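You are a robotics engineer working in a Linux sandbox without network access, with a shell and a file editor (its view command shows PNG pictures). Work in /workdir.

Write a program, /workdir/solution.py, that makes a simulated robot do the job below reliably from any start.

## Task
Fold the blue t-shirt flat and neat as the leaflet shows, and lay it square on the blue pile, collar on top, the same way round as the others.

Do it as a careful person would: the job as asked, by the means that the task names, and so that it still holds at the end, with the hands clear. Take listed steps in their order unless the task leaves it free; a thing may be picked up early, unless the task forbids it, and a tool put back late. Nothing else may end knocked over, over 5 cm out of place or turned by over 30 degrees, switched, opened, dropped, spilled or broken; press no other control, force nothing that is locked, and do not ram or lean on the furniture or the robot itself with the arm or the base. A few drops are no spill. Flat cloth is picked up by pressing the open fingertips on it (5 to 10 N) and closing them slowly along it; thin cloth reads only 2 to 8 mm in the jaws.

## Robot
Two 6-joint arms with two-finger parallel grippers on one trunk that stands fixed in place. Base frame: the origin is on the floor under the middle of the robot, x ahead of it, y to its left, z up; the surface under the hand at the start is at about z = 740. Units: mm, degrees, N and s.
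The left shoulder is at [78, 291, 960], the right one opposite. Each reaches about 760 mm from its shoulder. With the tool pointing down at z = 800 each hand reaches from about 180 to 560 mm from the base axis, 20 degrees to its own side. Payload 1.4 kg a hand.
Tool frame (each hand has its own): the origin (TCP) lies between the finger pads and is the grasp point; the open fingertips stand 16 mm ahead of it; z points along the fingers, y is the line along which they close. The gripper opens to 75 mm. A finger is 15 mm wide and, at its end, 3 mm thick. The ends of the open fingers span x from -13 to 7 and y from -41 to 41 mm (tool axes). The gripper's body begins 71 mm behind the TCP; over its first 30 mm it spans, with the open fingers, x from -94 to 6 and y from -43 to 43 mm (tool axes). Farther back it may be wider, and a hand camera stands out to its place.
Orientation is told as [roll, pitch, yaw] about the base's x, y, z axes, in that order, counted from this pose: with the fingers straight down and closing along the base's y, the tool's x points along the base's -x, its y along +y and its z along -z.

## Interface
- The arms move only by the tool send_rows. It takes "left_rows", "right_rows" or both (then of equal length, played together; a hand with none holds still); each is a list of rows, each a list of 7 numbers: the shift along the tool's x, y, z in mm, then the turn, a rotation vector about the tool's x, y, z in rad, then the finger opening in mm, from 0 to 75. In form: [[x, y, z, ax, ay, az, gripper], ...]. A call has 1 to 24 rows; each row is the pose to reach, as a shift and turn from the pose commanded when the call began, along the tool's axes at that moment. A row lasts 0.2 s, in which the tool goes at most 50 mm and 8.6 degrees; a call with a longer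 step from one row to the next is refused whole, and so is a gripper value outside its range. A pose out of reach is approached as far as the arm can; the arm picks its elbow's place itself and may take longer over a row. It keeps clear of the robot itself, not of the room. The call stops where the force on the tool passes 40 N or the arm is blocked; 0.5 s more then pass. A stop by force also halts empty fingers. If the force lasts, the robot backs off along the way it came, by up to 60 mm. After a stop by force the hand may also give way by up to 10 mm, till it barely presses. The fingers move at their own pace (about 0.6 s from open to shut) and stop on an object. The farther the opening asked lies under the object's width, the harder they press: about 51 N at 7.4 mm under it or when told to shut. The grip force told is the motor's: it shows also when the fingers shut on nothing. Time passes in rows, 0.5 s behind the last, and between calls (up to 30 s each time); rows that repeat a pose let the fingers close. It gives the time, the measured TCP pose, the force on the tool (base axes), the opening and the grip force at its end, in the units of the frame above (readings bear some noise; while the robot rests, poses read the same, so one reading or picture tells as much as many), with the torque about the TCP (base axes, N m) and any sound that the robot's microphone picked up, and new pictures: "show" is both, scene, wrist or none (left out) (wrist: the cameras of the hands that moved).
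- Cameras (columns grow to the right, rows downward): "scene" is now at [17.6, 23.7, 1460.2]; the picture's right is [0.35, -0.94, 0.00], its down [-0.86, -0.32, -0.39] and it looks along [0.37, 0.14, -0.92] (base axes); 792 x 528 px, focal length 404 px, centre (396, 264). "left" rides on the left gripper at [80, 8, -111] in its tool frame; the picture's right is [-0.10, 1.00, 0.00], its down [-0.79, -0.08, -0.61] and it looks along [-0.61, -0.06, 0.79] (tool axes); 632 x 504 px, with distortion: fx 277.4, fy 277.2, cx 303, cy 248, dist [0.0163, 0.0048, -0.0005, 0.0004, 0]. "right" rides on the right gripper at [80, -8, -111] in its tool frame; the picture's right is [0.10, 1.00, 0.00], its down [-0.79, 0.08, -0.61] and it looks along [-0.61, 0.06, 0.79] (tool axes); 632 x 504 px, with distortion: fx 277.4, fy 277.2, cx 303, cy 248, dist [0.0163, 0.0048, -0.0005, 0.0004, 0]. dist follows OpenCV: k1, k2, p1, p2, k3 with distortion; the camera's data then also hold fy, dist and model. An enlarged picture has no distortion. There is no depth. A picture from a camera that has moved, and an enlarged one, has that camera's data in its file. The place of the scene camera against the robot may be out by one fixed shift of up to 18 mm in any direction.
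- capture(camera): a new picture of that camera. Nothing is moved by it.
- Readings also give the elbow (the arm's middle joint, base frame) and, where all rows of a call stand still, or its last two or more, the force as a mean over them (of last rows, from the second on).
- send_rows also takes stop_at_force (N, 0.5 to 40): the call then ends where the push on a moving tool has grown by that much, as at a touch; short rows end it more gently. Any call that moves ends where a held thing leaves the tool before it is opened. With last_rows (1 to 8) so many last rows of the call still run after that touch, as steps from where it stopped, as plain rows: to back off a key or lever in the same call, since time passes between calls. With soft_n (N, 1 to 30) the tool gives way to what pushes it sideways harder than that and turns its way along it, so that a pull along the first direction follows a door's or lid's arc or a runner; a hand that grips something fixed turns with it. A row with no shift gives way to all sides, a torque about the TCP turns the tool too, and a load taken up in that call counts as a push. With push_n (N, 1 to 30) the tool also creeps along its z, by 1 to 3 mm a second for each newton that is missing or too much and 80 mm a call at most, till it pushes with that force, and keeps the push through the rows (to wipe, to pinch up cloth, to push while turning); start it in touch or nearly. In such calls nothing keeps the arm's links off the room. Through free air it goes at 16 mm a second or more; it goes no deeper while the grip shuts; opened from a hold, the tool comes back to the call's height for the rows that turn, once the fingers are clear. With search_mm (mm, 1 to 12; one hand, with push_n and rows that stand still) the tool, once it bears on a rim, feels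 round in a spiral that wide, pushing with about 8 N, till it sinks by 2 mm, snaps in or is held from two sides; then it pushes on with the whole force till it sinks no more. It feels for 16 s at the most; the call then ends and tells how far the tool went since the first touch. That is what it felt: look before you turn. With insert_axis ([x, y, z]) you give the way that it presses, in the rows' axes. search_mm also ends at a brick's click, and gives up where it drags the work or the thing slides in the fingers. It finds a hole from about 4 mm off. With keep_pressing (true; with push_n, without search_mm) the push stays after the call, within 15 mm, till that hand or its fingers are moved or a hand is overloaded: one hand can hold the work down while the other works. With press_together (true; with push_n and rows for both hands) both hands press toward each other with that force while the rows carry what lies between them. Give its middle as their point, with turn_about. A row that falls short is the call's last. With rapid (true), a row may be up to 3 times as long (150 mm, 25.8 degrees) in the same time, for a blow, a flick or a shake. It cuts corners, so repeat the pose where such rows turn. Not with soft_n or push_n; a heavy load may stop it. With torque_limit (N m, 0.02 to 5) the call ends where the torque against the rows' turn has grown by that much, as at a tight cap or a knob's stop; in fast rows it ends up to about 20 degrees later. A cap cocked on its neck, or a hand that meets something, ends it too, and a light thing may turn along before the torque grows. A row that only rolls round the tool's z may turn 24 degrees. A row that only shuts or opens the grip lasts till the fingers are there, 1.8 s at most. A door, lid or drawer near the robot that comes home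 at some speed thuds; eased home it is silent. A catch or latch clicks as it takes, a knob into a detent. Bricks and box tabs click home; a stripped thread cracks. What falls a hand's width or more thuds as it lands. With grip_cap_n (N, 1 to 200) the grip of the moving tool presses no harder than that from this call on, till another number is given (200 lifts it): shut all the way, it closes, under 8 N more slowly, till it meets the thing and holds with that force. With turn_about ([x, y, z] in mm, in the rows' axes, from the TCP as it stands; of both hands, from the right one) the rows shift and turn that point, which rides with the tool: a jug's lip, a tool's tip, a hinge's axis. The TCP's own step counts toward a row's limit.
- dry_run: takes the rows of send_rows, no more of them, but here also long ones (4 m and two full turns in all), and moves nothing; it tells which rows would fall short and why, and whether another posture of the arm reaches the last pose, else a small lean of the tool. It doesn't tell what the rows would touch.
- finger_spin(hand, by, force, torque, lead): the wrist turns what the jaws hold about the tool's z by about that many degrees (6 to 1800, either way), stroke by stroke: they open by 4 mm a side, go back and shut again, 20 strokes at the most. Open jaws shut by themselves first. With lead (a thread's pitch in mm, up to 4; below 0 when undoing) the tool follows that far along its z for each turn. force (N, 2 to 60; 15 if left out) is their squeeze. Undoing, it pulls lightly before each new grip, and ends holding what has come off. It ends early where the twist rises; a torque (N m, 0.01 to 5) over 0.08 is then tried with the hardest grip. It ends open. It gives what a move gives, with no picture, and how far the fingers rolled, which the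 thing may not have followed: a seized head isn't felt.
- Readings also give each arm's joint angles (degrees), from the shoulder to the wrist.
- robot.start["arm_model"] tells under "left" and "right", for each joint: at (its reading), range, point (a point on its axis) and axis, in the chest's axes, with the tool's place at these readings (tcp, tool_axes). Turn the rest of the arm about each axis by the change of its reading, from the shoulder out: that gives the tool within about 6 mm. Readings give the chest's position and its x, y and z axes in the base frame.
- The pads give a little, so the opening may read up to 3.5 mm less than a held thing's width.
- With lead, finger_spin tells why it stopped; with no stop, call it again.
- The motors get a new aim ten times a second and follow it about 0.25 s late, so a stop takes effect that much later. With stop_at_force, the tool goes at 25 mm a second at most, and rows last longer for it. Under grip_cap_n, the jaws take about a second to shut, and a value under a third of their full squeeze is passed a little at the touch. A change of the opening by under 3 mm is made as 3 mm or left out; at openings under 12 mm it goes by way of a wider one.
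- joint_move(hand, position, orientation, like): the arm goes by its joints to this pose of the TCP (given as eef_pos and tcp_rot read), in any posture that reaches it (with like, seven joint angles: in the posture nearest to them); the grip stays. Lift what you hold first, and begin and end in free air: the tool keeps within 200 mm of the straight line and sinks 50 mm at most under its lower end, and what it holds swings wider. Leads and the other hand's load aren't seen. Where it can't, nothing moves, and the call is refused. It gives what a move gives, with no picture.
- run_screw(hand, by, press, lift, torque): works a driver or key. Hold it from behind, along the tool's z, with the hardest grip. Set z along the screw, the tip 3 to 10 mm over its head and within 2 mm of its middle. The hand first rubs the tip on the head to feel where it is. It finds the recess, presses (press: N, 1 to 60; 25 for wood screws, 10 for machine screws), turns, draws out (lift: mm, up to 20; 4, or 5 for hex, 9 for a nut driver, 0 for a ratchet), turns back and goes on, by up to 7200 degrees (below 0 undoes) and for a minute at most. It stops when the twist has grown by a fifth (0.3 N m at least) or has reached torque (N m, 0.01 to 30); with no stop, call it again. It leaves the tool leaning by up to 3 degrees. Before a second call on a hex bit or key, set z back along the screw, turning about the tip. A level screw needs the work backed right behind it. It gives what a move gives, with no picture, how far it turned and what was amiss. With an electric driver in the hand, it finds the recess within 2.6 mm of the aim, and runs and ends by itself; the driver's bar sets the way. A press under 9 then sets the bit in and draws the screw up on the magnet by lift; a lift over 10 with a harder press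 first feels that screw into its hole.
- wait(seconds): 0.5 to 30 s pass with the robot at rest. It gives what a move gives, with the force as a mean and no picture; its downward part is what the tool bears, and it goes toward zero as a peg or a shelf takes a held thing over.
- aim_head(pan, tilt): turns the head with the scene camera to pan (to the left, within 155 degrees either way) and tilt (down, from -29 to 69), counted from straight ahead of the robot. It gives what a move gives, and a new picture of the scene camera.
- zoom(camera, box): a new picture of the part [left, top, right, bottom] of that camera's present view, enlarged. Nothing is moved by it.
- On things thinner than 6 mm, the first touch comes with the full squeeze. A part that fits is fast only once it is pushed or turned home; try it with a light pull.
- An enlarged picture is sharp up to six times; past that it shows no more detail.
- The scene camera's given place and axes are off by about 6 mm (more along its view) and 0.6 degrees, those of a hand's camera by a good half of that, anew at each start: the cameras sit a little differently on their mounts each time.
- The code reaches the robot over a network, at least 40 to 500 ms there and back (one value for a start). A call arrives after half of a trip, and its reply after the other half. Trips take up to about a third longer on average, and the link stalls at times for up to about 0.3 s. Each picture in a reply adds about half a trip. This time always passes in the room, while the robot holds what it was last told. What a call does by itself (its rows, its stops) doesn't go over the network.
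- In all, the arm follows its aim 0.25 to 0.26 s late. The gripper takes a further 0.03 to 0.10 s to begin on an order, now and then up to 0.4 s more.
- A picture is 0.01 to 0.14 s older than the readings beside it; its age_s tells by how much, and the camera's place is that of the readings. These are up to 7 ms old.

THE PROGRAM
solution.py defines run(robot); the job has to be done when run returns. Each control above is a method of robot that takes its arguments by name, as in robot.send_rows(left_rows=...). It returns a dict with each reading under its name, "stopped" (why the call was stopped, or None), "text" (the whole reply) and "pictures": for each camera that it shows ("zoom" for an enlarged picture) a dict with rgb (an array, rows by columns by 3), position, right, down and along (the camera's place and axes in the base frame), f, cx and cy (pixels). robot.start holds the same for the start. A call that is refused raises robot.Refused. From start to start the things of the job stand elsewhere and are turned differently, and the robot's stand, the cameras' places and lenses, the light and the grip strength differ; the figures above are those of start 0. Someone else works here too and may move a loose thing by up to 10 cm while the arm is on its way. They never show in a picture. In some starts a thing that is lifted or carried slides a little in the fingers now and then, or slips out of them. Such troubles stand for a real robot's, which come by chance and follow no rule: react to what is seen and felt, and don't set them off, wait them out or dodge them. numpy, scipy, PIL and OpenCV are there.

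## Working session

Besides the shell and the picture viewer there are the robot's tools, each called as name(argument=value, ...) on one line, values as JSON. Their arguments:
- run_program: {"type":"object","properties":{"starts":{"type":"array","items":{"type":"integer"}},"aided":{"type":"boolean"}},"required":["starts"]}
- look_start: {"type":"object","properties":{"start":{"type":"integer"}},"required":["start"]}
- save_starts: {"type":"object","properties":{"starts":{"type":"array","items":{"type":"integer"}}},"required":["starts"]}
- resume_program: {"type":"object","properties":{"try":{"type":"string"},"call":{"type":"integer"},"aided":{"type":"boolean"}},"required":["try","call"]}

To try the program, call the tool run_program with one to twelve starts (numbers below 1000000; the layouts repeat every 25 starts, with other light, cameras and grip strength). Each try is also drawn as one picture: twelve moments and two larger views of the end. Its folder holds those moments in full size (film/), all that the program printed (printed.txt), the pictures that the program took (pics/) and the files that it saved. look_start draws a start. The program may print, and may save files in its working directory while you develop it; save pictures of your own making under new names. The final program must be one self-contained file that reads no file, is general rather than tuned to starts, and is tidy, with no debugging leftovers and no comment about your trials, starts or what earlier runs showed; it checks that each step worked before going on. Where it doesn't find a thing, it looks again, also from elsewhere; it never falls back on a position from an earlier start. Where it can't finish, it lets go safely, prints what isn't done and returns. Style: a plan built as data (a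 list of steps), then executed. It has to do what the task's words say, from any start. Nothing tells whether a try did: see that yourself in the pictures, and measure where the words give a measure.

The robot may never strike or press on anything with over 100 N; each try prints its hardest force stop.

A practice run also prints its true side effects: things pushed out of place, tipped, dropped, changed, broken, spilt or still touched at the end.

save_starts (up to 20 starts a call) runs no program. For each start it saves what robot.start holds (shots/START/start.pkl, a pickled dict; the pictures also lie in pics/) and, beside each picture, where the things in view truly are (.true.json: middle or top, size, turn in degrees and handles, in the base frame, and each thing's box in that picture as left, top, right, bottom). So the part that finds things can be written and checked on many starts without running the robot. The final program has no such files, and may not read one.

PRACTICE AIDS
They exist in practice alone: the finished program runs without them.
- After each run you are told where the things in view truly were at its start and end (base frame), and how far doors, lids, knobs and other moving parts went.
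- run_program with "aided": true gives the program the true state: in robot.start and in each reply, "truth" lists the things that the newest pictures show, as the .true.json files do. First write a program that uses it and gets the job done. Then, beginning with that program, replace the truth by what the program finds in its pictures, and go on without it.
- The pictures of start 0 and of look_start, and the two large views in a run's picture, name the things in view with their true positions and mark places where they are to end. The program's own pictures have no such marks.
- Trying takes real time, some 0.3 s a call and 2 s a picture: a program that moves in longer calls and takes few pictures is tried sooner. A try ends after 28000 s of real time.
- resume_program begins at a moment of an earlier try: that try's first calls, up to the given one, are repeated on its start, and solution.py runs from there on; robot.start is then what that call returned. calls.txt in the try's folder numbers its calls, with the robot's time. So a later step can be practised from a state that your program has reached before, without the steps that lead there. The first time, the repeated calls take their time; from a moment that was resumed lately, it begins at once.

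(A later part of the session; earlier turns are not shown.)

```bash
cd /workdir/src; cat a_core.py b_see.py
```

```text
from collections import namedtuple
from contextlib import suppress
from itertools import cycle, repeat

import numpy as np
import cv2
from scipy.spatial.transform import Rotation

HANDS = ("left", "right")
SIDE = {"left": 1, "right": -1}
OTHER = {"left": "right", "right": "left"}
UP = np.array([0.0, 0.0, 1.0])
DOWN = np.diag([-1.0, 1.0, -1.0])   # tool axes with the fingers straight down
TABLE = 740.0
ROWS = 24                           # in one call
TIP = 16.0                          # fingertips ahead of the TCP


class Failed(Exception):
    """A step could not be done."""


class Missed(Failed):
    """An action went wrong in a way that another look and try may mend."""


def vec(*a):
    return np.array(a, float)


def dot(a, b):
    return (a * b).sum(-1)


def heading(deg):
    return vec(np.cos(np.radians(deg)), np.sin(np.radians(deg)), 0)


def wrap(deg, period=360.0):
    return (deg + period / 2) % period - period / 2


def ori(yaw=0.0, tilt=0.0, spin=0.0):
    """Tool axes: fingers down, spun about themselves, tilted to point ahead, then turned by yaw."""
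    a = np.stack(np.broadcast_arrays(yaw, -np.asarray(tilt), spin), -1)
    m = Rotation.from_euler("ZYZ", a.reshape(-1, 3), degrees=True).as_matrix()
    return m.reshape(a.shape[:-1] + (3, 3)) @ DOWN


def turn(axis, deg):
    return Rotation.from_rotvec(np.radians(deg) * np.asarray(axis, float)).as_matrix()


def angle_between(a, b):
    return np.degrees(np.arccos(np.clip(((a * b).sum((-1, -2)) - 1) / 2, -1, 1)))


def blend(a, b, shares):
    """Orientations on the way from a to b (b may be a stack); the shares come last."""
    w = Rotation.from_matrix((a.T @ b).reshape(-1, 3, 3)).as_rotvec()
    w = w[:, None] * np.asarray(shares, float)[:, None]
    return (a @ Rotation.from_rotvec(w.reshape(-1, 3)).as_matrix()).reshape(b.shape[:-2] + (-1, 3, 3))


def pose_between(poses, place):
    """The (tip, axes, gap) at a place along a list of them."""
    i = min(int(place), len(poses) - 2)
    (p0, r0, g0), (p1, r1, g1), share = poses[i], poses[i + 1], place - i
    return p0 + (p1 - p0) * share, blend(r0, r1, [share])[0], g0 + (g1 - g0) * share


# ---------------------------------------------------------------- the arms' shape

SHOULDER_OUT, UPPER, FORE, FORE_UP, WRIST = 20.0, 264.0, 245.0, 60.0, 74.0
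WRIST_IN_TOOL = vec(-44.3, 0, -166.3 - TIP)
CAMERA_IN_TOOL = vec(80, 0, -111 - TIP)
PLATE = (vec(-200, -440, 700), vec(166, 440, 840))      # the stand that carries both arms
HAND_BALLS = np.array([[97, 0, -128, 24], [50, 0, -132, 12], [-15, -22, -102, 24], [-15, 22, -102, 24],
                       [-72, -22, -102, 24], [-72, 22, -102, 24], [-20, -32, -76, 18], [-20, 32, -76, 18],
                       [-44, 0, -141, 36], [-44, 0, -182, 38], [-44, 0, -87, 41], [-10, 0, -40, 14]], float)
RADII = np.r_[50, 50, 42, 42, 42, 48, 68, 55, 50, 45, 40, 40, 40, 36, 36, HAND_BALLS[:, 3]]
KEEP_OFF = np.r_[[12] * 19, [22] * 4, [12] * 4]          # from the stand
OUTER = slice(8, None)                                  # forearm, wrist and hand; the last two cover the fingers


def arm_base(hand):
    return vec(60, 300 * SIDE[hand], 960)


def posture(hand, tip, axes):
    """Elbow-up solution: joint angles, margin to the joints' ends and balls that cover the arm."""
    tip, x = np.broadcast_arrays(tip, axes[..., 0])
    axes = np.broadcast_to(axes, tip.shape + (3,))
    y, z = axes[..., 1], axes[..., 2]
    base = arm_base(hand)
    wrist = tip + axes @ WRIST_IN_TOOL
    q1 = np.arctan2(wrist[..., 1] - base[1], wrist[..., 0] - base[0])
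    out = np.stack([np.cos(q1), np.sin(q1), 0 * q1], -1)
    side = np.cross(UP, out)
    link = z - dot(z, side)[..., None] * side
    link /= np.linalg.norm(link, axis=-1, keepdims=True) + 1e-9
    back = np.cross(link, side)
    shoulder, pitch = base + SHOULDER_OUT * out, wrist - WRIST * link
    far, high = dot(pitch - shoulder, out), (pitch - shoulder)[..., 2]
    span, fore = np.hypot(far, high), np.hypot(FORE, FORE_UP)
    a = np.arctan2(high, far) + np.arccos(np.clip((UPPER**2 + span**2 - fore**2) / (2 * UPPER * span), -1, 1))
    elbow = shoulder + UPPER * (np.cos(a)[..., None] * out + np.sin(a)[..., None] * UP)
    b = np.arctan2((pitch - elbow)[..., 2], dot(pitch - elbow, out)) - np.arctan2(FORE_UP, FORE)
    q = np.degrees(np.stack([q1, np.pi / 2 - a, a - b, b - np.arctan2(link[..., 2], dot(link, out)),
                             np.arcsin(np.clip(dot(z, side), -1, 1)),
                             np.arctan2(dot(y, back), -dot(x, back))], -1))
    margin = np.minimum((vec(140, 88, 175, 88, 88, 118) - abs(q)).min(-1), (UPPER + fore - span) / 1.5)
    crook = elbow + FORE_UP * (np.cos(b)[..., None] * UP - np.sin(b)[..., None] * out)
    balls = [base - 70 * UP + 0 * out]
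    balls += [shoulder + (elbow - shoulder) * t for t in np.linspace(0, 1, 6)]
    balls += [crook + (pitch - crook) * t for t in np.linspace(0, 1, 6)]
    balls += [wrist + 40 * back, wrist + 70 * back]
    on_hand = tip[..., None, :] + np.einsum("...ij,kj->...ki", axes, HAND_BALLS[:, :3])
    return q, margin, np.concatenate([np.stack(balls, -2), on_hand], -2)


def pose_at(hand, q):
    """Fingertip and tool axes at these joint angles."""
    out, side = heading(q[0]), heading(q[0] + 90)
    upper, fore, link = (turn(side, d) @ out for d in (q[1] - 90, q[1] + q[2] - 90, q[1] + q[2] + q[3] - 90))
    back = np.cross(link, side)
    z = turn(back, q[4]) @ link
    x = turn(z, q[5]) @ -back
    axes = np.stack([x, np.cross(z, x), z], -1)
    wrist = (arm_base(hand) + SHOULDER_OUT * out + UPPER * upper + FORE * fore
             + FORE_UP * np.cross(fore, side) + WRIST * link)
    return wrist - axes @ WRIST_IN_TOOL, axes


def box_gap(points, low, high):
    return np.linalg.norm(np.maximum(np.maximum(low - points, points - high), 0), axis=-1)


def arm_gap(a, b):
    gaps = np.linalg.norm(a[..., :, None, :] - b[..., None, :, :], axis=-1) - RADII[:, None] - RADII
    return gaps.min((-1, -2))


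def grid(*ranges):
    return [g.ravel() for g in np.meshgrid(*ranges, indexing="ij")]


class Arms:
    """Moves both hands along fingertip paths that are checked against the robot and the room."""

    def __init__(self, robot):
        self.robot, self.last = robot, robot.start
        self.aim = {h: self.measured(h) for h in HANDS}
        self.gap = {h: min(75.0, self.last[h + "_finger_gap"]) for h in HANDS}
        self.obstacles, self.ground = {}, dict.fromkeys(HANDS, TABLE)

    def measured(self, hand):
        axes = Rotation.from_euler("xyz", self.last[hand + "_tcp_rot"], degrees=True).as_matrix() @ DOWN
        return np.array(self.last[hand + "_eef_pos"]) + TIP * axes[:, 2], axes

    def sag(self, hand):
        """How far the hand has come to rest above its aim."""
        return self.measured(hand)[0][2] - self.aim[hand][0][2]

    def balls(self, hand):
        return posture(hand, *self.aim[hand])[2]

    def slack(self, hand, tip, axes):
        """Least room to spare (0 is just enough) to joint ends, stand, table and other things."""
        _, margin, balls = posture(hand, tip, axes)
        outer, radii = balls[..., OUTER, :], RADII[OUTER]
        room = [3 * (margin - 3), (box_gap(outer, *PLATE) - radii - KEEP_OFF[OUTER]).min(-1),
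                (outer[..., 2] - radii)[..., :-2].min(-1) - TABLE - 12]
        for centre, frame, half in self.obstacles.values():
            room.append((box_gap((outer - centre) @ frame, -half, half) - radii)[..., :-2].min(-1) - 10)
        return np.min(room, 0), balls

    def choose(self, hand, tips, options, cost, other=None):
        """Index and spare room of the best run of orientations (one per tip): cheap and roomy."""
        order = np.argsort(cost)
        best = (np.inf, None, None)
        for i in range(0, len(order), 100):
            part = order[i:i + 100]
            if cost[part[0]] >= best[0]:
                break
            room, balls = self.slack(hand, tips[part] if tips.ndim == 3 else tips, options[part])
            room = room.min(-1)
            if other is not None:
                keep = room > -25
                room[keep] = np.minimum(room[keep], (arm_gap(balls[keep], other).min(-1) - 20) / 2)
            total = cost[part] + 0.6 * np.maximum(18 - room, 0) + 20 * np.maximum(-room, 0)
            best = min(best, (total.min(), part[total.argmin()], room[total.argmin()]), key=lambda b: b[0])
        return best[1:]

    def move(self, paths, step=30.0, hold=0, smooth=False, **options):
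        """Play {hand: [(tip, axes, gap), ...]} together; None keeps a value. True if played in full."""
        knots = {h: [(*self.aim[h], self.gap[h])] for h in paths}
        for h, path in paths.items():
            for goal in path:
                knots[h].append(tuple(old if new is None else new for new, old in zip(goal, knots[h][-1])))
        spans = np.max([[max(np.linalg.norm(a[0] - b[0]) / step, angle_between(a[1], b[1]) / 7.5, 0.01)
                         for a, b in zip(k, k[1:])] for k in knots.values()], 0)
        marks = np.r_[0, np.cumsum(spans if smooth else np.ceil(spans - 1e-3))]
        places = np.interp(np.linspace(0, marks[-1], int(np.ceil(marks[-1])) + 1)[1:], marks, np.arange(len(marks)))
        poses = {h: [pose_between(knots[h], place) for place in np.r_[places, places[-1:].repeat(hold)]] for h in paths}
        self.last = self.robot.send_rows(**{h + "_rows": [self.row(h, *p) for p in poses[h][:ROWS]] for h in paths}, **options)
        cut_short, lack = self.last["stopped"] or "out of reach" in self.last["text"], 0
        for h in paths:
            tip, axes, self.gap[h] = poses[h][:ROWS][-1]
            off = np.linalg.norm(self.measured(h)[0] - tip) if cut_short else 0
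            self.aim[h], lack = self.measured(h) if off > 4 else (tip, axes), max(lack, off)
        trace(self, paths)  # DEV
        if self.last["stopped"] or lack > 30:
            return False
        return len(places) + hold <= ROWS or self.move({h: poses[h][ROWS:] for h in paths}, step, **options)

    def row(self, hand, tip, axes, gap):
        tip0, axes0 = self.aim[hand]
        shift = axes0.T @ ((tip - TIP * axes[:, 2]) - (tip0 - TIP * axes0[:, 2]))
        spin = Rotation.from_matrix(axes0.T @ axes).as_rotvec()
        return [*map(float, shift), *map(float, spin), float(np.clip(gap, 0, 75))]

    def shift(self, by, gap=None, **options):
        return self.move({h: [(self.aim[h][0] + d, None, gap)] for h, d in by.items()}, **options)

    def course(self, tips, wanted, shares=None):
        """Poses along {hand: tips}, in which each tool turns as near to its wanted axes as there is room."""
        turns = np.stack(grid(*[np.arange(-75, 76, 15.0)] * 3), -1)
        turns = turns[np.linalg.norm(turns, axis=1) <= 100]
        hands, poses = list(tips), {}
        balls = {h: None if h in tips else self.balls(h) for h in HANDS}
        for h in hands + hands[:-1]:
            ends = Rotation.from_rotvec(np.radians(turns)).as_matrix() @ wanted[h]
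            options = blend(self.aim[h][1], ends, np.linspace(0, 1, len(tips[h]) + 1)[1:] if shares is None else shares)
            i, room = self.choose(h, tips[h], options, np.linalg.norm(turns * (1, 1, 2), axis=1), balls[OTHER[h]])
            log("course", h, turns[i], "room", round(room))  # DEV
            balls[h] = posture(h, tips[h], options[i])[2]
            poses[h] = [(tip, axes, None) for tip, axes in zip(tips[h], options[i])]
        return poses

    def lift(self, hands, height=55.0):
        tips = {h: self.aim[h][0] + np.outer([0.5, 1], height * UP) for h in hands}
        return self.move(self.course(tips, {h: self.aim[h][1] for h in hands}), step=20)

    def press(self, hands, force=4.5):
        """Lower the fingertips till each hand bears on what lies below, and note the height felt there."""
        free = {h: min(self.last[h + "_force"][2], 1.0) for h in hands}
        stride = {h: np.clip(np.hypot(*(self.aim[h][0] - arm_base(h))[:2]) / 150, 2, 3.5) for h in hands}
        for _ in range(24):
            load = {h: self.last[h + "_force"][2] - free[h] for h in hands}
            steps = {h: -stride[h] * (1 if load[h] < force - 2.5 else 0.5) * UP for h in hands if load[h] < force}
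            if not steps:
                for h in hands:
                    self.ground[h] = self.measured(h)[0][2] - self.droop(h, self.gap[h])
                if hard := [h for h in hands if self.last[h + "_force"][2] > force + 4.5]:
                    self.shift(dict.fromkeys(hard, 0.8 * UP))
                return
            self.shift(steps)
            free.update({h: -np.inf for h in hands if h not in steps})
        raise Missed("the fingertips did not meet the table")

    def droop(self, hand, gap):
        """How far the lowest corner of the fingertips stands under the point between them."""
        x, y, _ = self.aim[hand][1][2]
        return max(13 * x, -7 * x) + abs(y) * gap / 2

    def holds(self, hand, least=0.3):
        return self.gap[hand] == 0 and self.last[hand + "_finger_gap"] > least

    def routes(self, hand, goal, count=12):
        """Ways to the goal by the joints, straight or by a raised pose, the shortest first."""
        q0, q1 = posture(hand, *self.aim[hand])[0], posture(hand, *goal)[0]
        stations = [[]]
        for reach, height, tilt in ((330, 900, 10), (420, 900, 20), (280, 960, 5), (480, 950, 35)):
            def raised(q, spin):
                tip = (arm_base(hand) + reach * heading(q[0])) * vec(1, 1, 0) + height * UP
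                return np.r_[posture(hand, tip, ori(q[0], tilt))[0][:5], spin]
            stations += [[raised((q0 + q1) / 2, (q0[5] + q1[5]) / 2)], [raised(q1, q1[5])], [raised(q0, q0[5])],
                         [raised(q0, q0[5]), raised(q1, q1[5])]]
        found = []
        for via in stations:
            knots = np.array([q0, *via, q1])
            length = np.r_[0, np.cumsum(np.linalg.norm(np.diff(knots, axis=0) * vec(2, 1, 1, .6, .6, .4), axis=1) + 1e-6)]
            at = np.linspace(0, length[-1], count + 1)[1:]
            poses = [pose_at(hand, q) for q in np.stack([np.interp(at, length, k) for k in knots.T], -1)]
            tips, axes = np.array([p[0] for p in poses]), np.array([p[1] for p in poses])
            room, balls = self.slack(hand, tips, axes)
            floor = min(self.aim[hand][0][2], goal[0][2], TABLE + 110) - 4
            ends = min(self.slack(hand, *self.aim[hand])[0], room[-1], 0)
            found.append((min(room.min() - ends + 3, tips[:, 2].min() - floor, 0), length[-1], poses, balls))
        return sorted(found, key=lambda r: (-r[0], r[1]))

    def travel(self, goals, gap=None, tries=3):
        """Take the hands through free air to {hand: (tip, axes)}, together where that is clear."""
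        goals = {h: g for h, g in goals.items()
                 if np.linalg.norm(g[0] - self.aim[h][0]) > 1 or angle_between(g[1], self.aim[h][1]) > 1}
        if not goals:
            return
        ways = {h: self.routes(h, g)[:4] if (g := goals.get(h)) else [(0, 0, None, self.balls(h)[None])]
< truncated lines 300-303 >
...  for b in ways["right"]:
                for extra, order, pairs in (
                        (0, [HANDS], [(a[3], b[3])]),
                        (100, [HANDS[:1], HANDS[1:]], [(a[3], self.balls("right")), (a[3][-1], b[3])]),
                        (100, [HANDS[1:], HANDS[:1]], [(self.balls("left"), b[3]), (a[3], b[3][-1])])):
                    room = min(a[0], b[0], *(arm_gap(*p).min() - 15 for p in pairs))
                    plans.append((-room, a[1] + b[1] + extra, order, {"left": a[2], "right": b[2]}))
        lack, _, order, poses = min(plans, key=lambda p: p[:2])
        if lack > 0 or len(order) > 1: log("travel lack", lack, order)  # DEV
        if lack > 12:
            raise Failed("no clear way for the arms")
        for group in order:
            paths = {h: [(*p, (gap or {}).get(h)) for p in poses[h]] for h in group if h in goals}
            if paths and not self.move(paths, step=48, smooth=True):
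                if tries == 1:
                    raise Failed("an arm was stopped on its way")
                self.lift(list(paths), 30)
                return self.travel(goals, gap, tries - 1)
        astray = [h for h in goals if np.linalg.norm(self.measured(h)[0] - goals[h][0]) > 7]
        if astray and tries > 1:
            self.aim.update({h: self.measured(h) for h in astray})
            self.travel(goals, gap, 1)


# ---------------------------------------------------------------- the shirt's shape

class Spot:
    """A place on the table with a direction: u runs from hem to collar, v to the left of that."""

    def __init__(self, point, angle):
        self.point, self.angle = vec(point[0], point[1], TABLE), float(angle)
        self.u, self.v = heading(angle), heading(angle + 90)

    def at(self, u, v=0.0, z=0.0):
        return self.point + sum(np.multiply.outer(*pair) for pair in ((u, self.u), (v, self.v), (z, UP)))

    def moved(self, u, v=0.0, by=0.0):
        return Spot(self.at(u, v), self.angle + by)

    def local(self, point):
        return (point - self.point) @ self.u, (point - self.point) @ self.v

    def near(self, other, distance, angle):
        return np.linalg.norm(self.point - other.point) < distance and abs(wrap(self.angle - other.angle)) < angle

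    def corners(self, u, v, z=0.0):
        return self.at(*grid([-u, u], [-v, v], [0, z]))

    def __repr__(self):  # DEV
        return f"Spot(({self.point[0]:.1f},{self.point[1]:.1f}),{self.angle:.1f})"  # DEV


def polyline(corners, step=8.0):
    corners = np.array(corners, float)
    return np.concatenate([np.linspace(a, b, int(np.linalg.norm(b - a) / step) + 1, endpoint=False)
                           for a, b in zip(corners, corners[1:])])


NECK = 434.0                        # from the hem to the back of the neck
LEFT_HALF = polyline([(0, 0), (0, 166), (260, 165), (247, 200), (337, 256), (404, 137), (431, 72),
                      (445, 52), (436, 30), (NECK, 0)], 4)
OUTLINE = np.r_[LEFT_HALF, LEFT_HALF * (1, -1)][::2]
COLLAR = OUTLINE[(OUTLINE[:, 0] > 400) & (abs(OUTLINE[:, 1]) < 75)]
BLUE, YELLOW, RED, WHITE = range(4)
PRINT = np.array([(u, v + middle, ink) for ink, middle in ((YELLOW, 41), (RED, 0), (WHITE, -41))
                  for u in (-16, -6, 6, 16) for v in (-13, 0, 13)]
                 + [(u, v, YELLOW) for u in (34, 42) for v in (-40, 0, 40)]
                 + [(u, v + side, BLUE) for u in (27, 38) for v in (-40, 0, 40) for side in (-14, 14)]
                 + [(-24, v, BLUE) for v in range(-50, 51, 20)]
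                 + [(u, v, BLUE) for u in (-12, 0, 12) for v in (-65, 65)], float)
PILE = (115.0, 95.0, 42.0)          # half length, half width and height
THICK = 24.0                        # of the folded shirt at its print
PRINT_TO_PILE = 48.0                # from the print of the top shirt to the pile's middle
PRINT_TO_COLLAR = 151.0


# ---------------------------------------------------------------- seeing

def project(cam, points):
    d = points - cam["position"]
    depth = np.maximum(d @ cam["along"], 1.0)
    return np.stack([cam["cx"] + cam["f"] * (d @ cam["right"]) / depth,
                     cam["cy"] + cam["f"] * (d @ cam["down"]) / depth], -1)


def cast(cam, pixels, z):
    """Where the rays through these pixels meet the height z."""
    rays = (cam["along"] + (pixels[..., :1] - cam["cx"]) / cam["f"] * cam["right"]
            + (pixels[..., 1:] - cam["cy"]) / cam["f"] * cam["down"])
    return cam["position"] + rays * ((z - cam["position"][2]) / rays[..., 2:])


def blue(rgb):
    c = cv2.GaussianBlur(rgb.astype(np.float32), (0, 0), 0.8)
    return (c[..., 2] - c[..., 0]) / (c[..., 2] + c[..., 0] + 25) > 0.06


def opened(mask, size):
    return cv2.morphologyEx(mask.astype(np.uint8), cv2.MORPH_OPEN, np.ones((size, size)))


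def rim(mask):
    return mask - cv2.erode(mask, np.ones((3, 3), np.uint8))


def nearness(mask, reach):
    return np.maximum(1 - cv2.distanceTransform(1 - mask, cv2.DIST_L2, 3) / reach, 0)


def outlines(mask):
    return cv2.findContours(mask, cv2.RETR_EXTERNAL, cv2.CHAIN_APPROX_NONE)[0]


class View:
    """A picture redrawn as seen from above at one height; pixel [i, j] is i mm ahead, j to the left."""

    CORNER, SIZE = vec(100, -560, 0), (760, 1300)

    def __init__(self, cam, height):
        self.cam, self.z = cam, TABLE + height
        lens = np.array([[cam["f"], 0, cam["cx"]], [0, cam["f"], cam["cy"]], [0, 0, 1]], float)
        plane = np.c_[vec(0, 1, 0), vec(1, 0, 0), self.CORNER + self.z * UP - cam["position"]]
        warp = lens @ np.array([cam["right"], cam["down"], cam["along"]]) @ plane
        self.rgb = cv2.warpPerspective(cam["rgb"], warp, self.SIZE[::-1], flags=cv2.INTER_LINEAR | cv2.WARP_INVERSE_MAP)
        mask = opened(blue(self.rgb), 3)
        self.blue = mask > 0
        self.cloth = cv2.drawContours(mask, outlines(mask), -1, 1, -1)
        self.hidden_to = cast(cam, project(cam, vec(PLATE[1][0], 0, PLATE[1][2])), self.z)[0] + 10

    def index(self, points):
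        ij = np.clip(np.rint(points - self.CORNER)[..., :2], 0, np.array(self.SIZE) - 1).astype(int)
        return ij[..., 0], ij[..., 1]

    def shadow(self, corners):
        """The part of the view that a body with these corners covers."""
        seen = cast(self.cam, project(self.cam, corners), self.z) - self.CORNER
        return cv2.convexHull(seen[:, 1::-1].astype(np.int32))

    def without(self, pile, margin=12, low=0, high=PILE[2]):
        cv2.fillConvexPoly(self.cloth, self.shadow(pile.corners(PILE[0] + margin, PILE[1] + margin, high - low) + low * UP), 0)
        return self

    def piece(self):
        """Outline of the largest piece of cloth, or None."""
        found = max(outlines(self.cloth), key=cv2.contourArea, default=None)
        if found is None or cv2.contourArea(found) < 20000:
            return None
        return self.CORNER + np.c_[found[:, 0, ::-1], np.full(len(found), TABLE)]

    def reach(self, starts, direction, limit=480):
        """How far the cloth goes on from each start."""
        on = self.cloth[self.index(starts[..., None, :] + np.arange(limit)[:, None] * direction)]
        return on.argmin(-1) - 0.5

    def band(self, spot, stations):
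        """The spot, set on the middle line of a band of cloth, and the band's widths at these stations."""
        for _ in range(2):
            left, right = (self.reach(spot.at(stations), s * spot.v) for s in (1, -1))
            slope, offset = np.polyfit(stations, (left - right) / 2, 1)
            spot = spot.moved(0, offset, np.degrees(np.arctan(slope)))
        return spot, left + right

    def collar_signs(self, spots):
        """How much the packet's end ahead of each spot looks like the collar: an uneven edge with seams behind it."""
        level, across = np.log(self.rgb[..., 2].astype(np.float32) + 10), np.arange(-70.0, 71, 2)
        seams = np.maximum(cv2.GaussianBlur(level, (0, 0), 3) - cv2.GaussianBlur(level, (0, 0), 1.2) - 0.012, 0)
        seams *= cv2.erode(self.cloth, np.ones((13, 13)))
        signs = []
        for spot in spots:
            edge = self.reach(spot.at(0, across), spot.u)
            uneven = np.std(edge - np.polyval(np.polyfit(across, edge, 2), across))
            signs.append(uneven * (0.5 + 1000 * seams[self.index(spot.at(*grid(range(50, 115), across[8:-8])))].mean()))
        return np.array(signs)

    def match(self, score, marks, guess, reach, swing, turn_step=3.0):
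        """The spot near the guess where the marks (u, v, layer) gather the most score, and its mean."""
        layer, step = marks[:, 2].astype(int), 6.0
        for _ in range(4):
            dx, dy = grid(*[np.arange(-np.ceil(reach / step), np.ceil(reach / step) + 1) * step] * 2)
            shifts, best = np.c_[dx, dy, 0 * dx], (-np.inf, None)
            for by in np.arange(-swing, swing + 1e-6, turn_step or 1):
                spot = guess.moved(0, 0, by)
                total = score[(layer, *self.index(spot.at(marks[:, 0], marks[:, 1]) + shifts[:, None]))].mean(1)
                if total.max() > best[0]:
                    best = (total.max(), Spot(spot.point + shifts[total.argmax()], spot.angle))
            guess, reach, swing, step, turn_step = best[1], 1.5 * step, 1.6 * turn_step, step / 2.5, turn_step / 2.5
        return guess, best[0]

    def match_outline(self, outline, guess, reach=60, swing=15, turn_step=3.0):
        edge = rim(self.cloth)
        edge[:max(int(self.hidden_to - self.CORNER[0]), 0)] = 0
        return self.match(nearness(edge, 9)[None], np.c_[outline, np.zeros(len(outline))], guess, reach, swing, turn_step)

    def match_edge(self, points, reach=28):
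        """The least shift that lays these points on a border between cloth and bare table, and the share that fit."""
        _, g, b = np.moveaxis(cv2.GaussianBlur(self.rgb.astype(np.float32), (0, 0), 0.8), -1, 0)
        edge = rim(opened(b - g > 0.04 * g + 1, 3))
        lit, shaded = opened((g - b > 0.15 * g + 12) | (g > 235), 3), opened(g - b > 0.14 * g, 3)
        near = np.maximum(nearness(edge & cv2.dilate(lit, np.ones((13, 13))), 5),
                          nearness(edge & cv2.dilate(shaded, np.ones((17, 17))), 5) / 2)
        shifts = np.stack(grid(*[np.arange(-reach, reach + 1.0)] * 2, [0]), -1)
        fit = near[self.index(points + shifts[:, None])].mean(1)
        best = np.argmax(fit - 0.002 * abs(shifts).sum(1))
        return shifts[best], fit[best]

    def inks(self):
        r, g, b = np.moveaxis(cv2.GaussianBlur(self.rgb.astype(np.float32), (0, 0), 1.0), -1, 0)
        inked = (cv2.morphologyEx(self.cloth, cv2.MORPH_CLOSE, np.ones((25, 25))) > 0) & ~self.blue & (r > 90)
        burnt = inked & (b > 245)       # an overexposed picture shows red as pink, or every ink as white
        red = inked & (r - g > np.maximum((0.07 if burnt.sum() > 600 else 0.17) * r, (g - b) / 2))
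        yellow = inked & (g - b > np.maximum(0.2 * r, r - g))
        layers = [self.blue, np.maximum(yellow, burnt / 2), np.maximum(red, burnt / 2), inked & ~red & ~yellow]
        return np.array([cv2.GaussianBlur(m.astype(np.float32), (0, 0), 3.0) for m in layers])

    def match_print(self, guess, reach, swing):
        """The three coloured blocks on the chest: the middle of the red one."""
        return self.match(self.inks(), PRINT, guess, reach, swing)

    def find_print(self):
        """The same, wherever it lies."""
        inks = self.inks()
        centres = cv2.connectedComponentsWithStats(opened(inks[YELLOW:].sum(0) > 0.5, 17))[3][1:]
        found = [self.match(inks, PRINT, Spot(self.CORNER[:2] + c[::-1], 0), 18, 180) for c in centres]
        return max(found, key=lambda f: f[1], default=(None, 0))


def camera(picture, error=0.0):
    cam = {key: np.asarray(picture[key]) for key in ("rgb", "right", "down", "along", "f", "cx", "cy")}
    return {**cam, "position": np.array(picture["position"], float) - error}


def mount_error(cam, tip, axes, gap, reach=28):
    """By how many pixels a hand's camera shows its own open fingertips off their place."""
    errors = []
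    for side in (1, -1):
        place = project(cam, tip + axes @ vec(7, side * (gap / 2 + 1.5), 0))
        column, row = place.astype(int) - reach
        seen = cam["rgb"][row:row + 3 * reach, column:column + 2 * reach]
        level = np.where(blue(seen), 255, seen.max(-1))
        dark = opened(level < 2 * max(np.percentile(level, 8), 25), 3)
        finger = max(outlines(dark), key=cv2.contourArea, default=np.zeros((1, 1, 2)))[:, 0]
        errors.append(finger[finger[:, 1] < finger[:, 1].min() + 2].mean(0) + (column, row) - place)
    log("mount", *errors)  # DEV
    return np.mean(errors, 0) * (np.linalg.norm(errors[0] - errors[1]) < 14)


class Eyes:
    """The cameras, with their places corrected by where they see the fingers."""

    def __init__(self, robot, arms):
        self.robot, self.arms, self.error, self.whole = robot, arms, np.zeros(3), None
        self.head_poses = cycle([(12, 64), (25, 58), (0, 58)])
        if robot.start["clock"] > 1: self.mounts = None; return  # DEV
        self.mounts = {h: mount_error(camera(robot.start["pictures"][h]), *arms.measured(h), arms.gap[h]) for h in HANDS}

    def corrected(self, picture):
        return camera(picture, self.error)

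    def from_hand(self, hand, picture, height):
        cam = camera(picture)
        cam["cx"], cam["cy"] = self.mounts[hand] + (cam["cx"], cam["cy"])
        return View(cam, height)

    def look_elsewhere(self):
        pan, tilt = next(self.head_poses)
        self.whole = self.robot.aim_head(pan=pan, tilt=tilt)["pictures"]["scene"]

    def zoom(self, points):
        """An enlarged picture that takes in these points."""
        pixels, size = project(self.corrected(self.whole), points), np.array(self.whole["rgb"].shape[1::-1])
        half = min((np.ptp(pixels, axis=0) / size).max(), 1.0) * size / 2
        middle = np.clip((pixels.min(0) + pixels.max(0)) / 2, half, size - half)
        box = [int(round(edge)) for edge in np.r_[middle - half, middle + half]]
        return self.robot.zoom(camera="scene", box=box)["pictures"]["zoom"]

    def view(self, points, height):
        return View(self.corrected(self.zoom(points)), height)

    def fingertip_error(self, tip, axes):
        """How far from its reading a shut fingertip is seen, where it stands out against blue cloth."""
        cam = self.corrected(self.zoom(Spot(tip, 0).corners(55, 55) + (tip[2] - TABLE) * UP))
        rows, columns = np.nonzero(opened(~blue(cam["rgb"]), 5))
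        seen = cast(cam, np.c_[columns, rows], tip[2]) - tip
        along = tip - cast(cam, project(cam, tip - 10 * axes[:, 2]), tip[2])
        seen = seen[np.linalg.norm(seen, axis=1) < 45]
        depth = seen @ along / np.linalg.norm(along)
        if len(seen) < 500 or depth.max() > 38:
            return None
        return seen[depth > depth.max() - 2].mean(0) + vec(4.5, 1.7, 0)    # the edge that shows is the near one
```

```bash
cd /workdir/src; cat dev_head.py mk.py op.py row.py fin.py fake.py; cat ../runs/052_start233/printed.txt | cut -c1-260 | tail -60
```

```text
import warnings; warnings.filterwarnings('ignore')
import numpy as _np, pickle as _pk, base64 as _b64
_np.set_printoptions(precision=1,suppress=True,linewidth=250,legacy='1.25')
_LOG=open('log.txt','w')
def log(*a): print(*[round(float(x),2) if isinstance(x,(float,_np.floating)) else x for x in a],file=_LOG,flush=True)
_D={'calls':0,'par':{},'truth':None}
def P(name,default): return _D['par'].get(name,default)
def trace(s,hs):
    L=s.last
    for h in hs:
        m,R=s.measured(h); e=Rotation.from_matrix(R@DOWN).as_euler('ZYX',degrees=True)*[1,-1,1]
        log(f"  t={L['clock']} {h[0]} aim {s.aim[h][0]} err {m-s.aim[h][0]} ori {e.round()} F {L[h+'_force']} gap {L[h+'_finger_gap']}")
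    for l in L['text'].split('\n'):
        k=l.split(':')[0]
        if l and not any(k.endswith(x) for x in('clock','mean force','stops so far','eef_pos','tcp_rot','_force','torque','finger_gap','joint angles','elbow','chest position','chest axes','tilt',"z of")) and 'hardest press' not in l: log('>',l)
class _Spy:
    def __init__(s,r): s.r=r; s.start=r.start; s.Refused=r.Refused
    def __getattr__(s,n):
        def f(**k):
            if n=='send_rows' and _D.get('film'): k['show']=P('show','wrist')
            out=getattr(s.r,n)(**k); _D['calls']+=1
            if n=='zoom':
                log('zoom call',_D['calls'],_D.get('name'))
                for t in out.get('truth',[]):
                    if t['name']=='blue t-shirt': log('  TRUTH c',t['centre'],'own',t['own_corners'],'top',t['top_z'],'neck',t['neck'],'corners',t['corners'])
                    elif t['name']=='folded blue t-shirt' and t['centre'][2]>762: log('  TRUTH pile',t['centre'],t['yaw']+90,t['tilt'])
            return out
        return f
def dev_begin(job,robot):
    job.arms.robot=job.eyes.robot=_Spy(robot)
    key=min(STATES,key=lambda k:abs(k-robot.start['clock']),default=None)
    if key is not None and robot.start['clock']>1:
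        st=_pk.loads(_b64.b64decode(STATES[key])); _D['calls']=st['calls']
        for k,v in st['job'].items(): setattr(job,k,Spot(*v[1:]) if isinstance(v,tuple) and v[0]=='S' else v)
        job.eyes.error=st['error']; job.eyes.mounts=st.get('mounts',job.eyes.mounts); job.arms.obstacles=st['obstacles']; job.arms.gap=st['gap']; job.eyes.whole={**st['whole'],'rgb':_np.zeros((528,792,3))}; job.arms.aim=st['aim']
        _D['layout']=st['layout']; return st['step']
    return 0
def dev_step(job,i,first,name):
    if i<first or i>STOP: return True
    if i==2: _D['layout']=int(_np.argmin([_np.abs(_np.r_[job.shirt.point[:2],job.pile.point[:2],job.pile.angle*2]-_np.array(l)*[1,1,1,1,2]).sum() for l in LAYOUTS]))
    _D['par']={**COMMON,**VARIANTS.get(_D.get('layout'),{})}; _D['name']=name
    L=job.arms.last
    st=dict(step=i,calls=_D['calls'],job={k:('S',v.point,v.angle) if isinstance(v,Spot) else v for k,v in vars(job).items() if k not in('arms','eyes','picture')},error=job.eyes.error,mounts=job.eyes.mounts,obstacles=job.arms.obstacles,gap=job.arms.gap,aim=job.arms.aim,layout=_D.get('layout'),whole={k:v for k,v in (job.eyes.whole or {}).items() if k!='rgb'})
    log('STEP',i,name,'call',_D['calls'],'t',L['clock'],*(('layout',_D['layout'],_D['par'],'error',job.eyes.error) if i==max(first,2) else ()))
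    with open('states.txt','a') as f: print(i,_D['calls'],_b64.b64encode(_pk.dumps(st)).decode(),file=f)
    return False
LAYOUTS=[(253,33,532,446,1),(197,0,331,366,20),(174,13,356,450,-21),(197,0,373,442,-25),(216,-137,464,295,-27),(219,-78,427,356,-16),(177,-23,387,432,10),(170,61,353,452,1),(297,50,528,471,28),(177,-25,427,434,23),(200,-157,385,347,-13),(197,0,345,402,12),(297,100,468,488,30),(176,24,374,436,-11),(297,100,423,475,0),(225,-54,470,322,16),(197,0,400,425,-18),(266,63,397,413,-6),(200,46,376,472,-17),(178,-51,327,365,-23),(180,-54,367,316,12),(197,0,407,397,-10),(247,50,467,448,24),(172,48,348,474,10),(222,120,407,493,19)]
"""mk.py [final] | [STOP=n] [COMMON={..}] [VARIANTS={..}] [R=run_dir:step,...]"""
import sys,re,os
os.chdir('/workdir/src')
body=''.join(open(f).read() for f in('a_core.py','b_see.py','c_job.py'))
if sys.argv[1:2]==['final']:
    body=''.join(l for l in body.splitlines(True) if '# DEV' not in l)
    assert not re.search(r'\bP\("',body)
    body=re.sub(r'\n{4,}','\n\n\n',body)
    open(sys.argv[2] if len(sys.argv)>2 else '../solution.py','w').write(body); sys.exit()
o=dict(STOP='99',COMMON='{}',VARIANTS='{}',R=''); o.update(a.split('=',1) for a in sys.argv[1:])
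S={}
for r in filter(None,o['R'].split(',')):
    d,step=r.split(':'); d='/workdir/runs/'+d
    i,call,blob=[l.split() for l in open(d+'/states.txt') if l.split()[0]==step][0]
    t=[float(l.split()[1]) for l in open(d+'/calls.txt') if l.split()[0]==call][0]; S[t]=blob; print('resume',d,'call',call,'t',t)
open('../solution.py','w').write(open('dev_head.py').read()+f"STOP={o['STOP']}\nCOMMON={o['COMMON']}\nVARIANTS={o['VARIANTS']}\nSTATES={S}\n"+body+open('x_dev.py').read())
import re,glob,sys,numpy as np
R=[]
for r in sys.argv[1].split(','):
 for d in sorted(glob.glob(f'/workdir/runs/{r}_*')):
    L=open(d+'/log.txt').read()
    for m in re.finditer(r'^on pile \[(.*?)\] (\S+) (\S+) jut (\S+)',L,re.M):
        S=L[:m.start()]; t=list(re.finditer(r'TRUTH c (\[.*?\]) own (\[\[.*?\]\]) top (\S+) neck (\[.*?\]) corners (\[\[.*?\]\])',S))[-1]
        pl=re.findall(r'TRUTH pile (\[.*?\]) (\S+)',S)[-1]; p=np.array(eval(pl[0]))[:2]; a=np.radians(float(pl[1])); M=np.array([[np.cos(a),np.sin(a)],[-np.sin(a),np.cos(a)]])
        loc=lambda q:(np.array(q)[...,:2]-p)@M.T
        c,n,cs=loc(eval(t[1])),loc(eval(t[4])),loc(eval(t[5])); cs=cs[np.argsort(cs[:,0])]; f=cs[:2].mean(0); g=cs[2:].mean(0)
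        ln=float(re.findall(r'^packet.*length (\S+)',L+'\npacket length 215',re.M)[-2:][0]); u,v=map(float,m[1].split())
        row=[u,v,float(m[2]),(n[0]+11+f[0])/2,(f[1]+g[1])/2,np.degrees(np.arctan2(g[1]-f[1],g[0]-f[0])),n[0]+11-f[0],ln,n[1]-g[1],float(t[3])]; R.append(row)
        if len(sys.argv)>2: print(d[-12:].replace('_start','/'),'seen u%4.0f v%4.0f a%4.0f | true mid u%4.0f v%4.0f a%4.0f len %3.0f (%3.0f) neck off%4.0f top %3.0f'%tuple(row),'jut',m[4],'pile',p,pl[1])
R=np.array(R); 
if len(sys.argv)==2:
  for k,n in enumerate('uva'): print(n,'true mean/sd',R[:,3+k].mean().round(1),R[:,3+k].std().round(1),'true-seen',(R[:,3+k]-R[:,k]).mean().round(1),(R[:,3+k]-R[:,k]).std().round(1),'slope',np.polyfit(R[:,k],R[:,3+k],1).round(2))
  print('len',R[:,6].mean(),R[:,6].std(),(R[:,6]-R[:,7]).mean(),(R[:,6]-R[:,7]).std()); x=R[:,3]-R[:,0]+R[:,7]/2; print(x.mean(),x.std())
"""row.py RUN steps half scale z [starts] -- one row per start: top views centred on the shirt's true middle; step:n with n<0 from the end"""
from sheet import *
def shots(d):
    out={}; fs=sorted(glob.glob(d+'/pics/*zoom.png')); err=np.zeros(3); L=open(d+'/log.txt').read().split('\n'); n=sum(l.startswith('zoom call') for l in L); i=len(fs)-n
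    for k,l in enumerate(L):
        if l.startswith('STEP'):
            step=int(l.split()[1])
            if 'error [' in l: err=np.array(l.split('error [')[1].split(']')[0].split(),float)
        if l.startswith('zoom call'):
            c=[x for x in L[k+1:k+4] if 'TRUTH c' in x]
            out.setdefault(step,[]).append((fs[i],eval(c[0].split('TRUTH c ')[1].split(' own')[0]) if c else None)); i+=1
    return out,err
if __name__=='__main__':
    H=int(sys.argv[3]); s=float(sys.argv[4]); cols=int(sys.argv[5]); ims=[]
    for d in dirs(sys.argv[1],sys.argv[6] if len(sys.argv)>6 else None):
        Z,err=shots(d)
        for st in sys.argv[2].split(','):
            k,n=(list(map(int,st.split(':')))+[-1])[:2]
            try: f,m=Z[k][n]; c=load(f)
            except (KeyError,IndexError): ims.append(np.zeros((int(np.ceil(2*H*s)),)*2+(3,),np.uint8)); continue
            m=m or [450,0,745]; c['position']=c['position']-err; x,y=int(m[0])-5,int(m[1])
            im=top(c,min(m[2]+5,805),x-H,x+H,y-H,y+H,s,False); im=(255*(im/255.)**.8).astype(np.uint8)
            cv2.putText(im,d.split('start')[1]+':'+st,(3,14),0,.5,(255,0,0),2); ims.append(im)
    while len(ims)%cols: ims.append(ims[0]*0)
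    h=min(i.shape[0] for i in ims); ims=[i[:h,:h] for i in ims]
    cv2.imwrite('/workdir/pics/m.png',np.vstack([np.hstack(ims[i:i+cols]) for i in range(0,len(ims),cols)])[:,:,::-1])
"""fin.py RUN [starts]: the packet against the true pile, on landing (9) and at the end (11)"""
import sys,re
from sheet import *
for d in dirs(sys.argv[1],sys.argv[2] if len(sys.argv)>2 else None):
    L=open(d+'/log.txt').read(); TR=r'TRUTH c (\[.*?\]) own (\[\[.*?\]\]) top (\S+) neck (\[.*?\]) corners (.*)'; TP=r'TRUTH pile (\[.*?\]) (\S+)'
    for n,part in (('9',L.split('STEP 10')[0]),('E',L)):
        if 'STEP 9' not in L and 'STEP 10' not in L: continue
        seg=part.split('STEP 9' if n=='9' else 'STEP 10')[-1]; pl=re.findall(TP,seg); tr=re.findall(TR,seg)
        if not pl or not tr or 'on pile' not in L and n=='9': continue
        c=np.array(eval(pl[-1][0])); a=np.radians(float(pl[-1][1])); M=np.array([[np.cos(a),np.sin(a),0],[-np.sin(a),np.cos(a),0],[0,0,1]])
        f=lambda p:((np.array(eval(p))-c)@M.T).round().astype(int); t=tr[-1]; K=f(t[4])[:,:2]
        print(d.split('start')[1],n,'mid',f(t[0])[:2].tolist(),'neck',f(t[3])[:2].tolist(),'corners',*K.tolist(),'hem',*f(t[1])[:2].tolist(),'top',int(float(t[2])))
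import sys,os,time,pickle,numpy as np
sys.path.insert(0,'/workdir/dev'); import importlib.util
sp=importlib.util.spec_from_file_location('f0','/workdir/dev/fake.py'); f0=importlib.util.module_from_spec(sp); sp.loader.exec_module(f0)
os.makedirs('/tmp/fk',exist_ok=True)
ANG=[5.4,-0.1,0.2,-0.1,-0.7,2.2,-0.9,-1.1,0.1,-0.1,3.6,-0.1,-0.1,-0.3,-0.1,-1.4,0.1,-2.2,1.5,-0.9,-0.5,0.1,0.1,1.4,-1.9]
def one(k):
    os.makedirs(f'/tmp/fk/{k}',exist_ok=True); os.chdir(f'/tmp/fk/{k}')
    G={'print':lambda *a,**k:print(*a,**k) if 'file' in k or 'Could' in a[0] else None}; exec(compile(open('/workdir/solution.py').read(),'solution.py','exec'),G)
    J,Spot,Eyes=G['Job'],G['Spot'],G['Eyes']; l=G['LAYOUTS'][k]; PARK=G['PARK']
    class V:
        cam={'position':np.array([20,20,1460.])}; z=742
        def __init__(s,*a): pass
        def match_outline(s,o,g,*a): return g,1
        def reach(s,st,d): return np.full(len(st),63.)
        def without(s,p): return s
    def locate(s):
        s.shirt=Spot(l[:2],ANG[k]); s.set_pile(Spot(l[2:4],l[4])); s.length=222; s.first_hem=l[0]; s.first_side=-1 if l[1]>0 else 1; fr=G['turn'](np.array([0,1.,0]),30); s.arms.obstacles['leaflet']=(s.shirt.at(414,395)+fr@[50,0,150],fr,np.array([50,300,160.])); return True
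    Eyes.look_elsewhere=lambda s,*a:setattr(s,"whole",f.start["pictures"]["scene"]); J.locate=locate; G['View']=V; Eyes.zoom=lambda s,p:s.whole; Eyes.view=lambda s,*a:V(); Eyes.fingertip_error=lambda s,*a:np.zeros(3)
    def ok(s,*a):
        s.arms.travel(PARK); s.outline=np.array([[445.,0]]); return True
    def sidein(s,*a):
        s.shirt=s.shirt.moved(-10); return ok(s)
    def over(s):
        s.top=66; s.packet=s.pile.moved(10,10,5); s.set_pile(s.pile); return ok(s)
    for n in 'corner_is_clear hem_is_clear hem_is_up is_turned find_pile'.split(): setattr(J,n,ok)
    J.side_is_in=sidein; J.is_over=over; J.pile_moved=lambda s:False
    J.sight=lambda s,h,g,*a:g
    G['PLAN'][:]=[st._replace(act=getattr(J,st.act.__name__),check=getattr(J,st.check.__name__)) for st in G['PLAN']]
    if os.environ.get('SKIP'):
        def skip(s,*a): s.packet=Spot((435,np.clip(l[1],-40,40)),0)
        for i in range(2,7): G['PLAN'][i]=G['PLAN'][i]._replace(act=skip)
    f=f0.Fake(k,G); t=time.time(); G['run'](f)
    rooms={}; step=None
    for ln in open('log.txt'):
        if ln.startswith('STEP'): step=ln.split()[1]
        if ' room ' in ln and not ln.startswith('STEP'):
            r=float(ln.split()[-1])
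            if r<0: rooms[step+ln.split()[0]]=min(rooms.get(step+ln.split()[0],0),r)
        if ln.startswith('travel lack') and float(ln.split()[2])>0: rooms[step+'travel']=-float(ln.split()[2])
    return f'{k} t {round(f.t)} cpu {round(time.time()-t)} { {a:b for a,b in f.bad.items() if a[1]>30 or b<-7} } {rooms}'
if __name__=='__main__':
    from multiprocessing import Pool
    with Pool(2) as p:
        for r in p.imap(one,[int(a) for a in sys.argv[1:]] or range(25)): print(r,flush=True)
The shirt is folded and lies on the pile.
```

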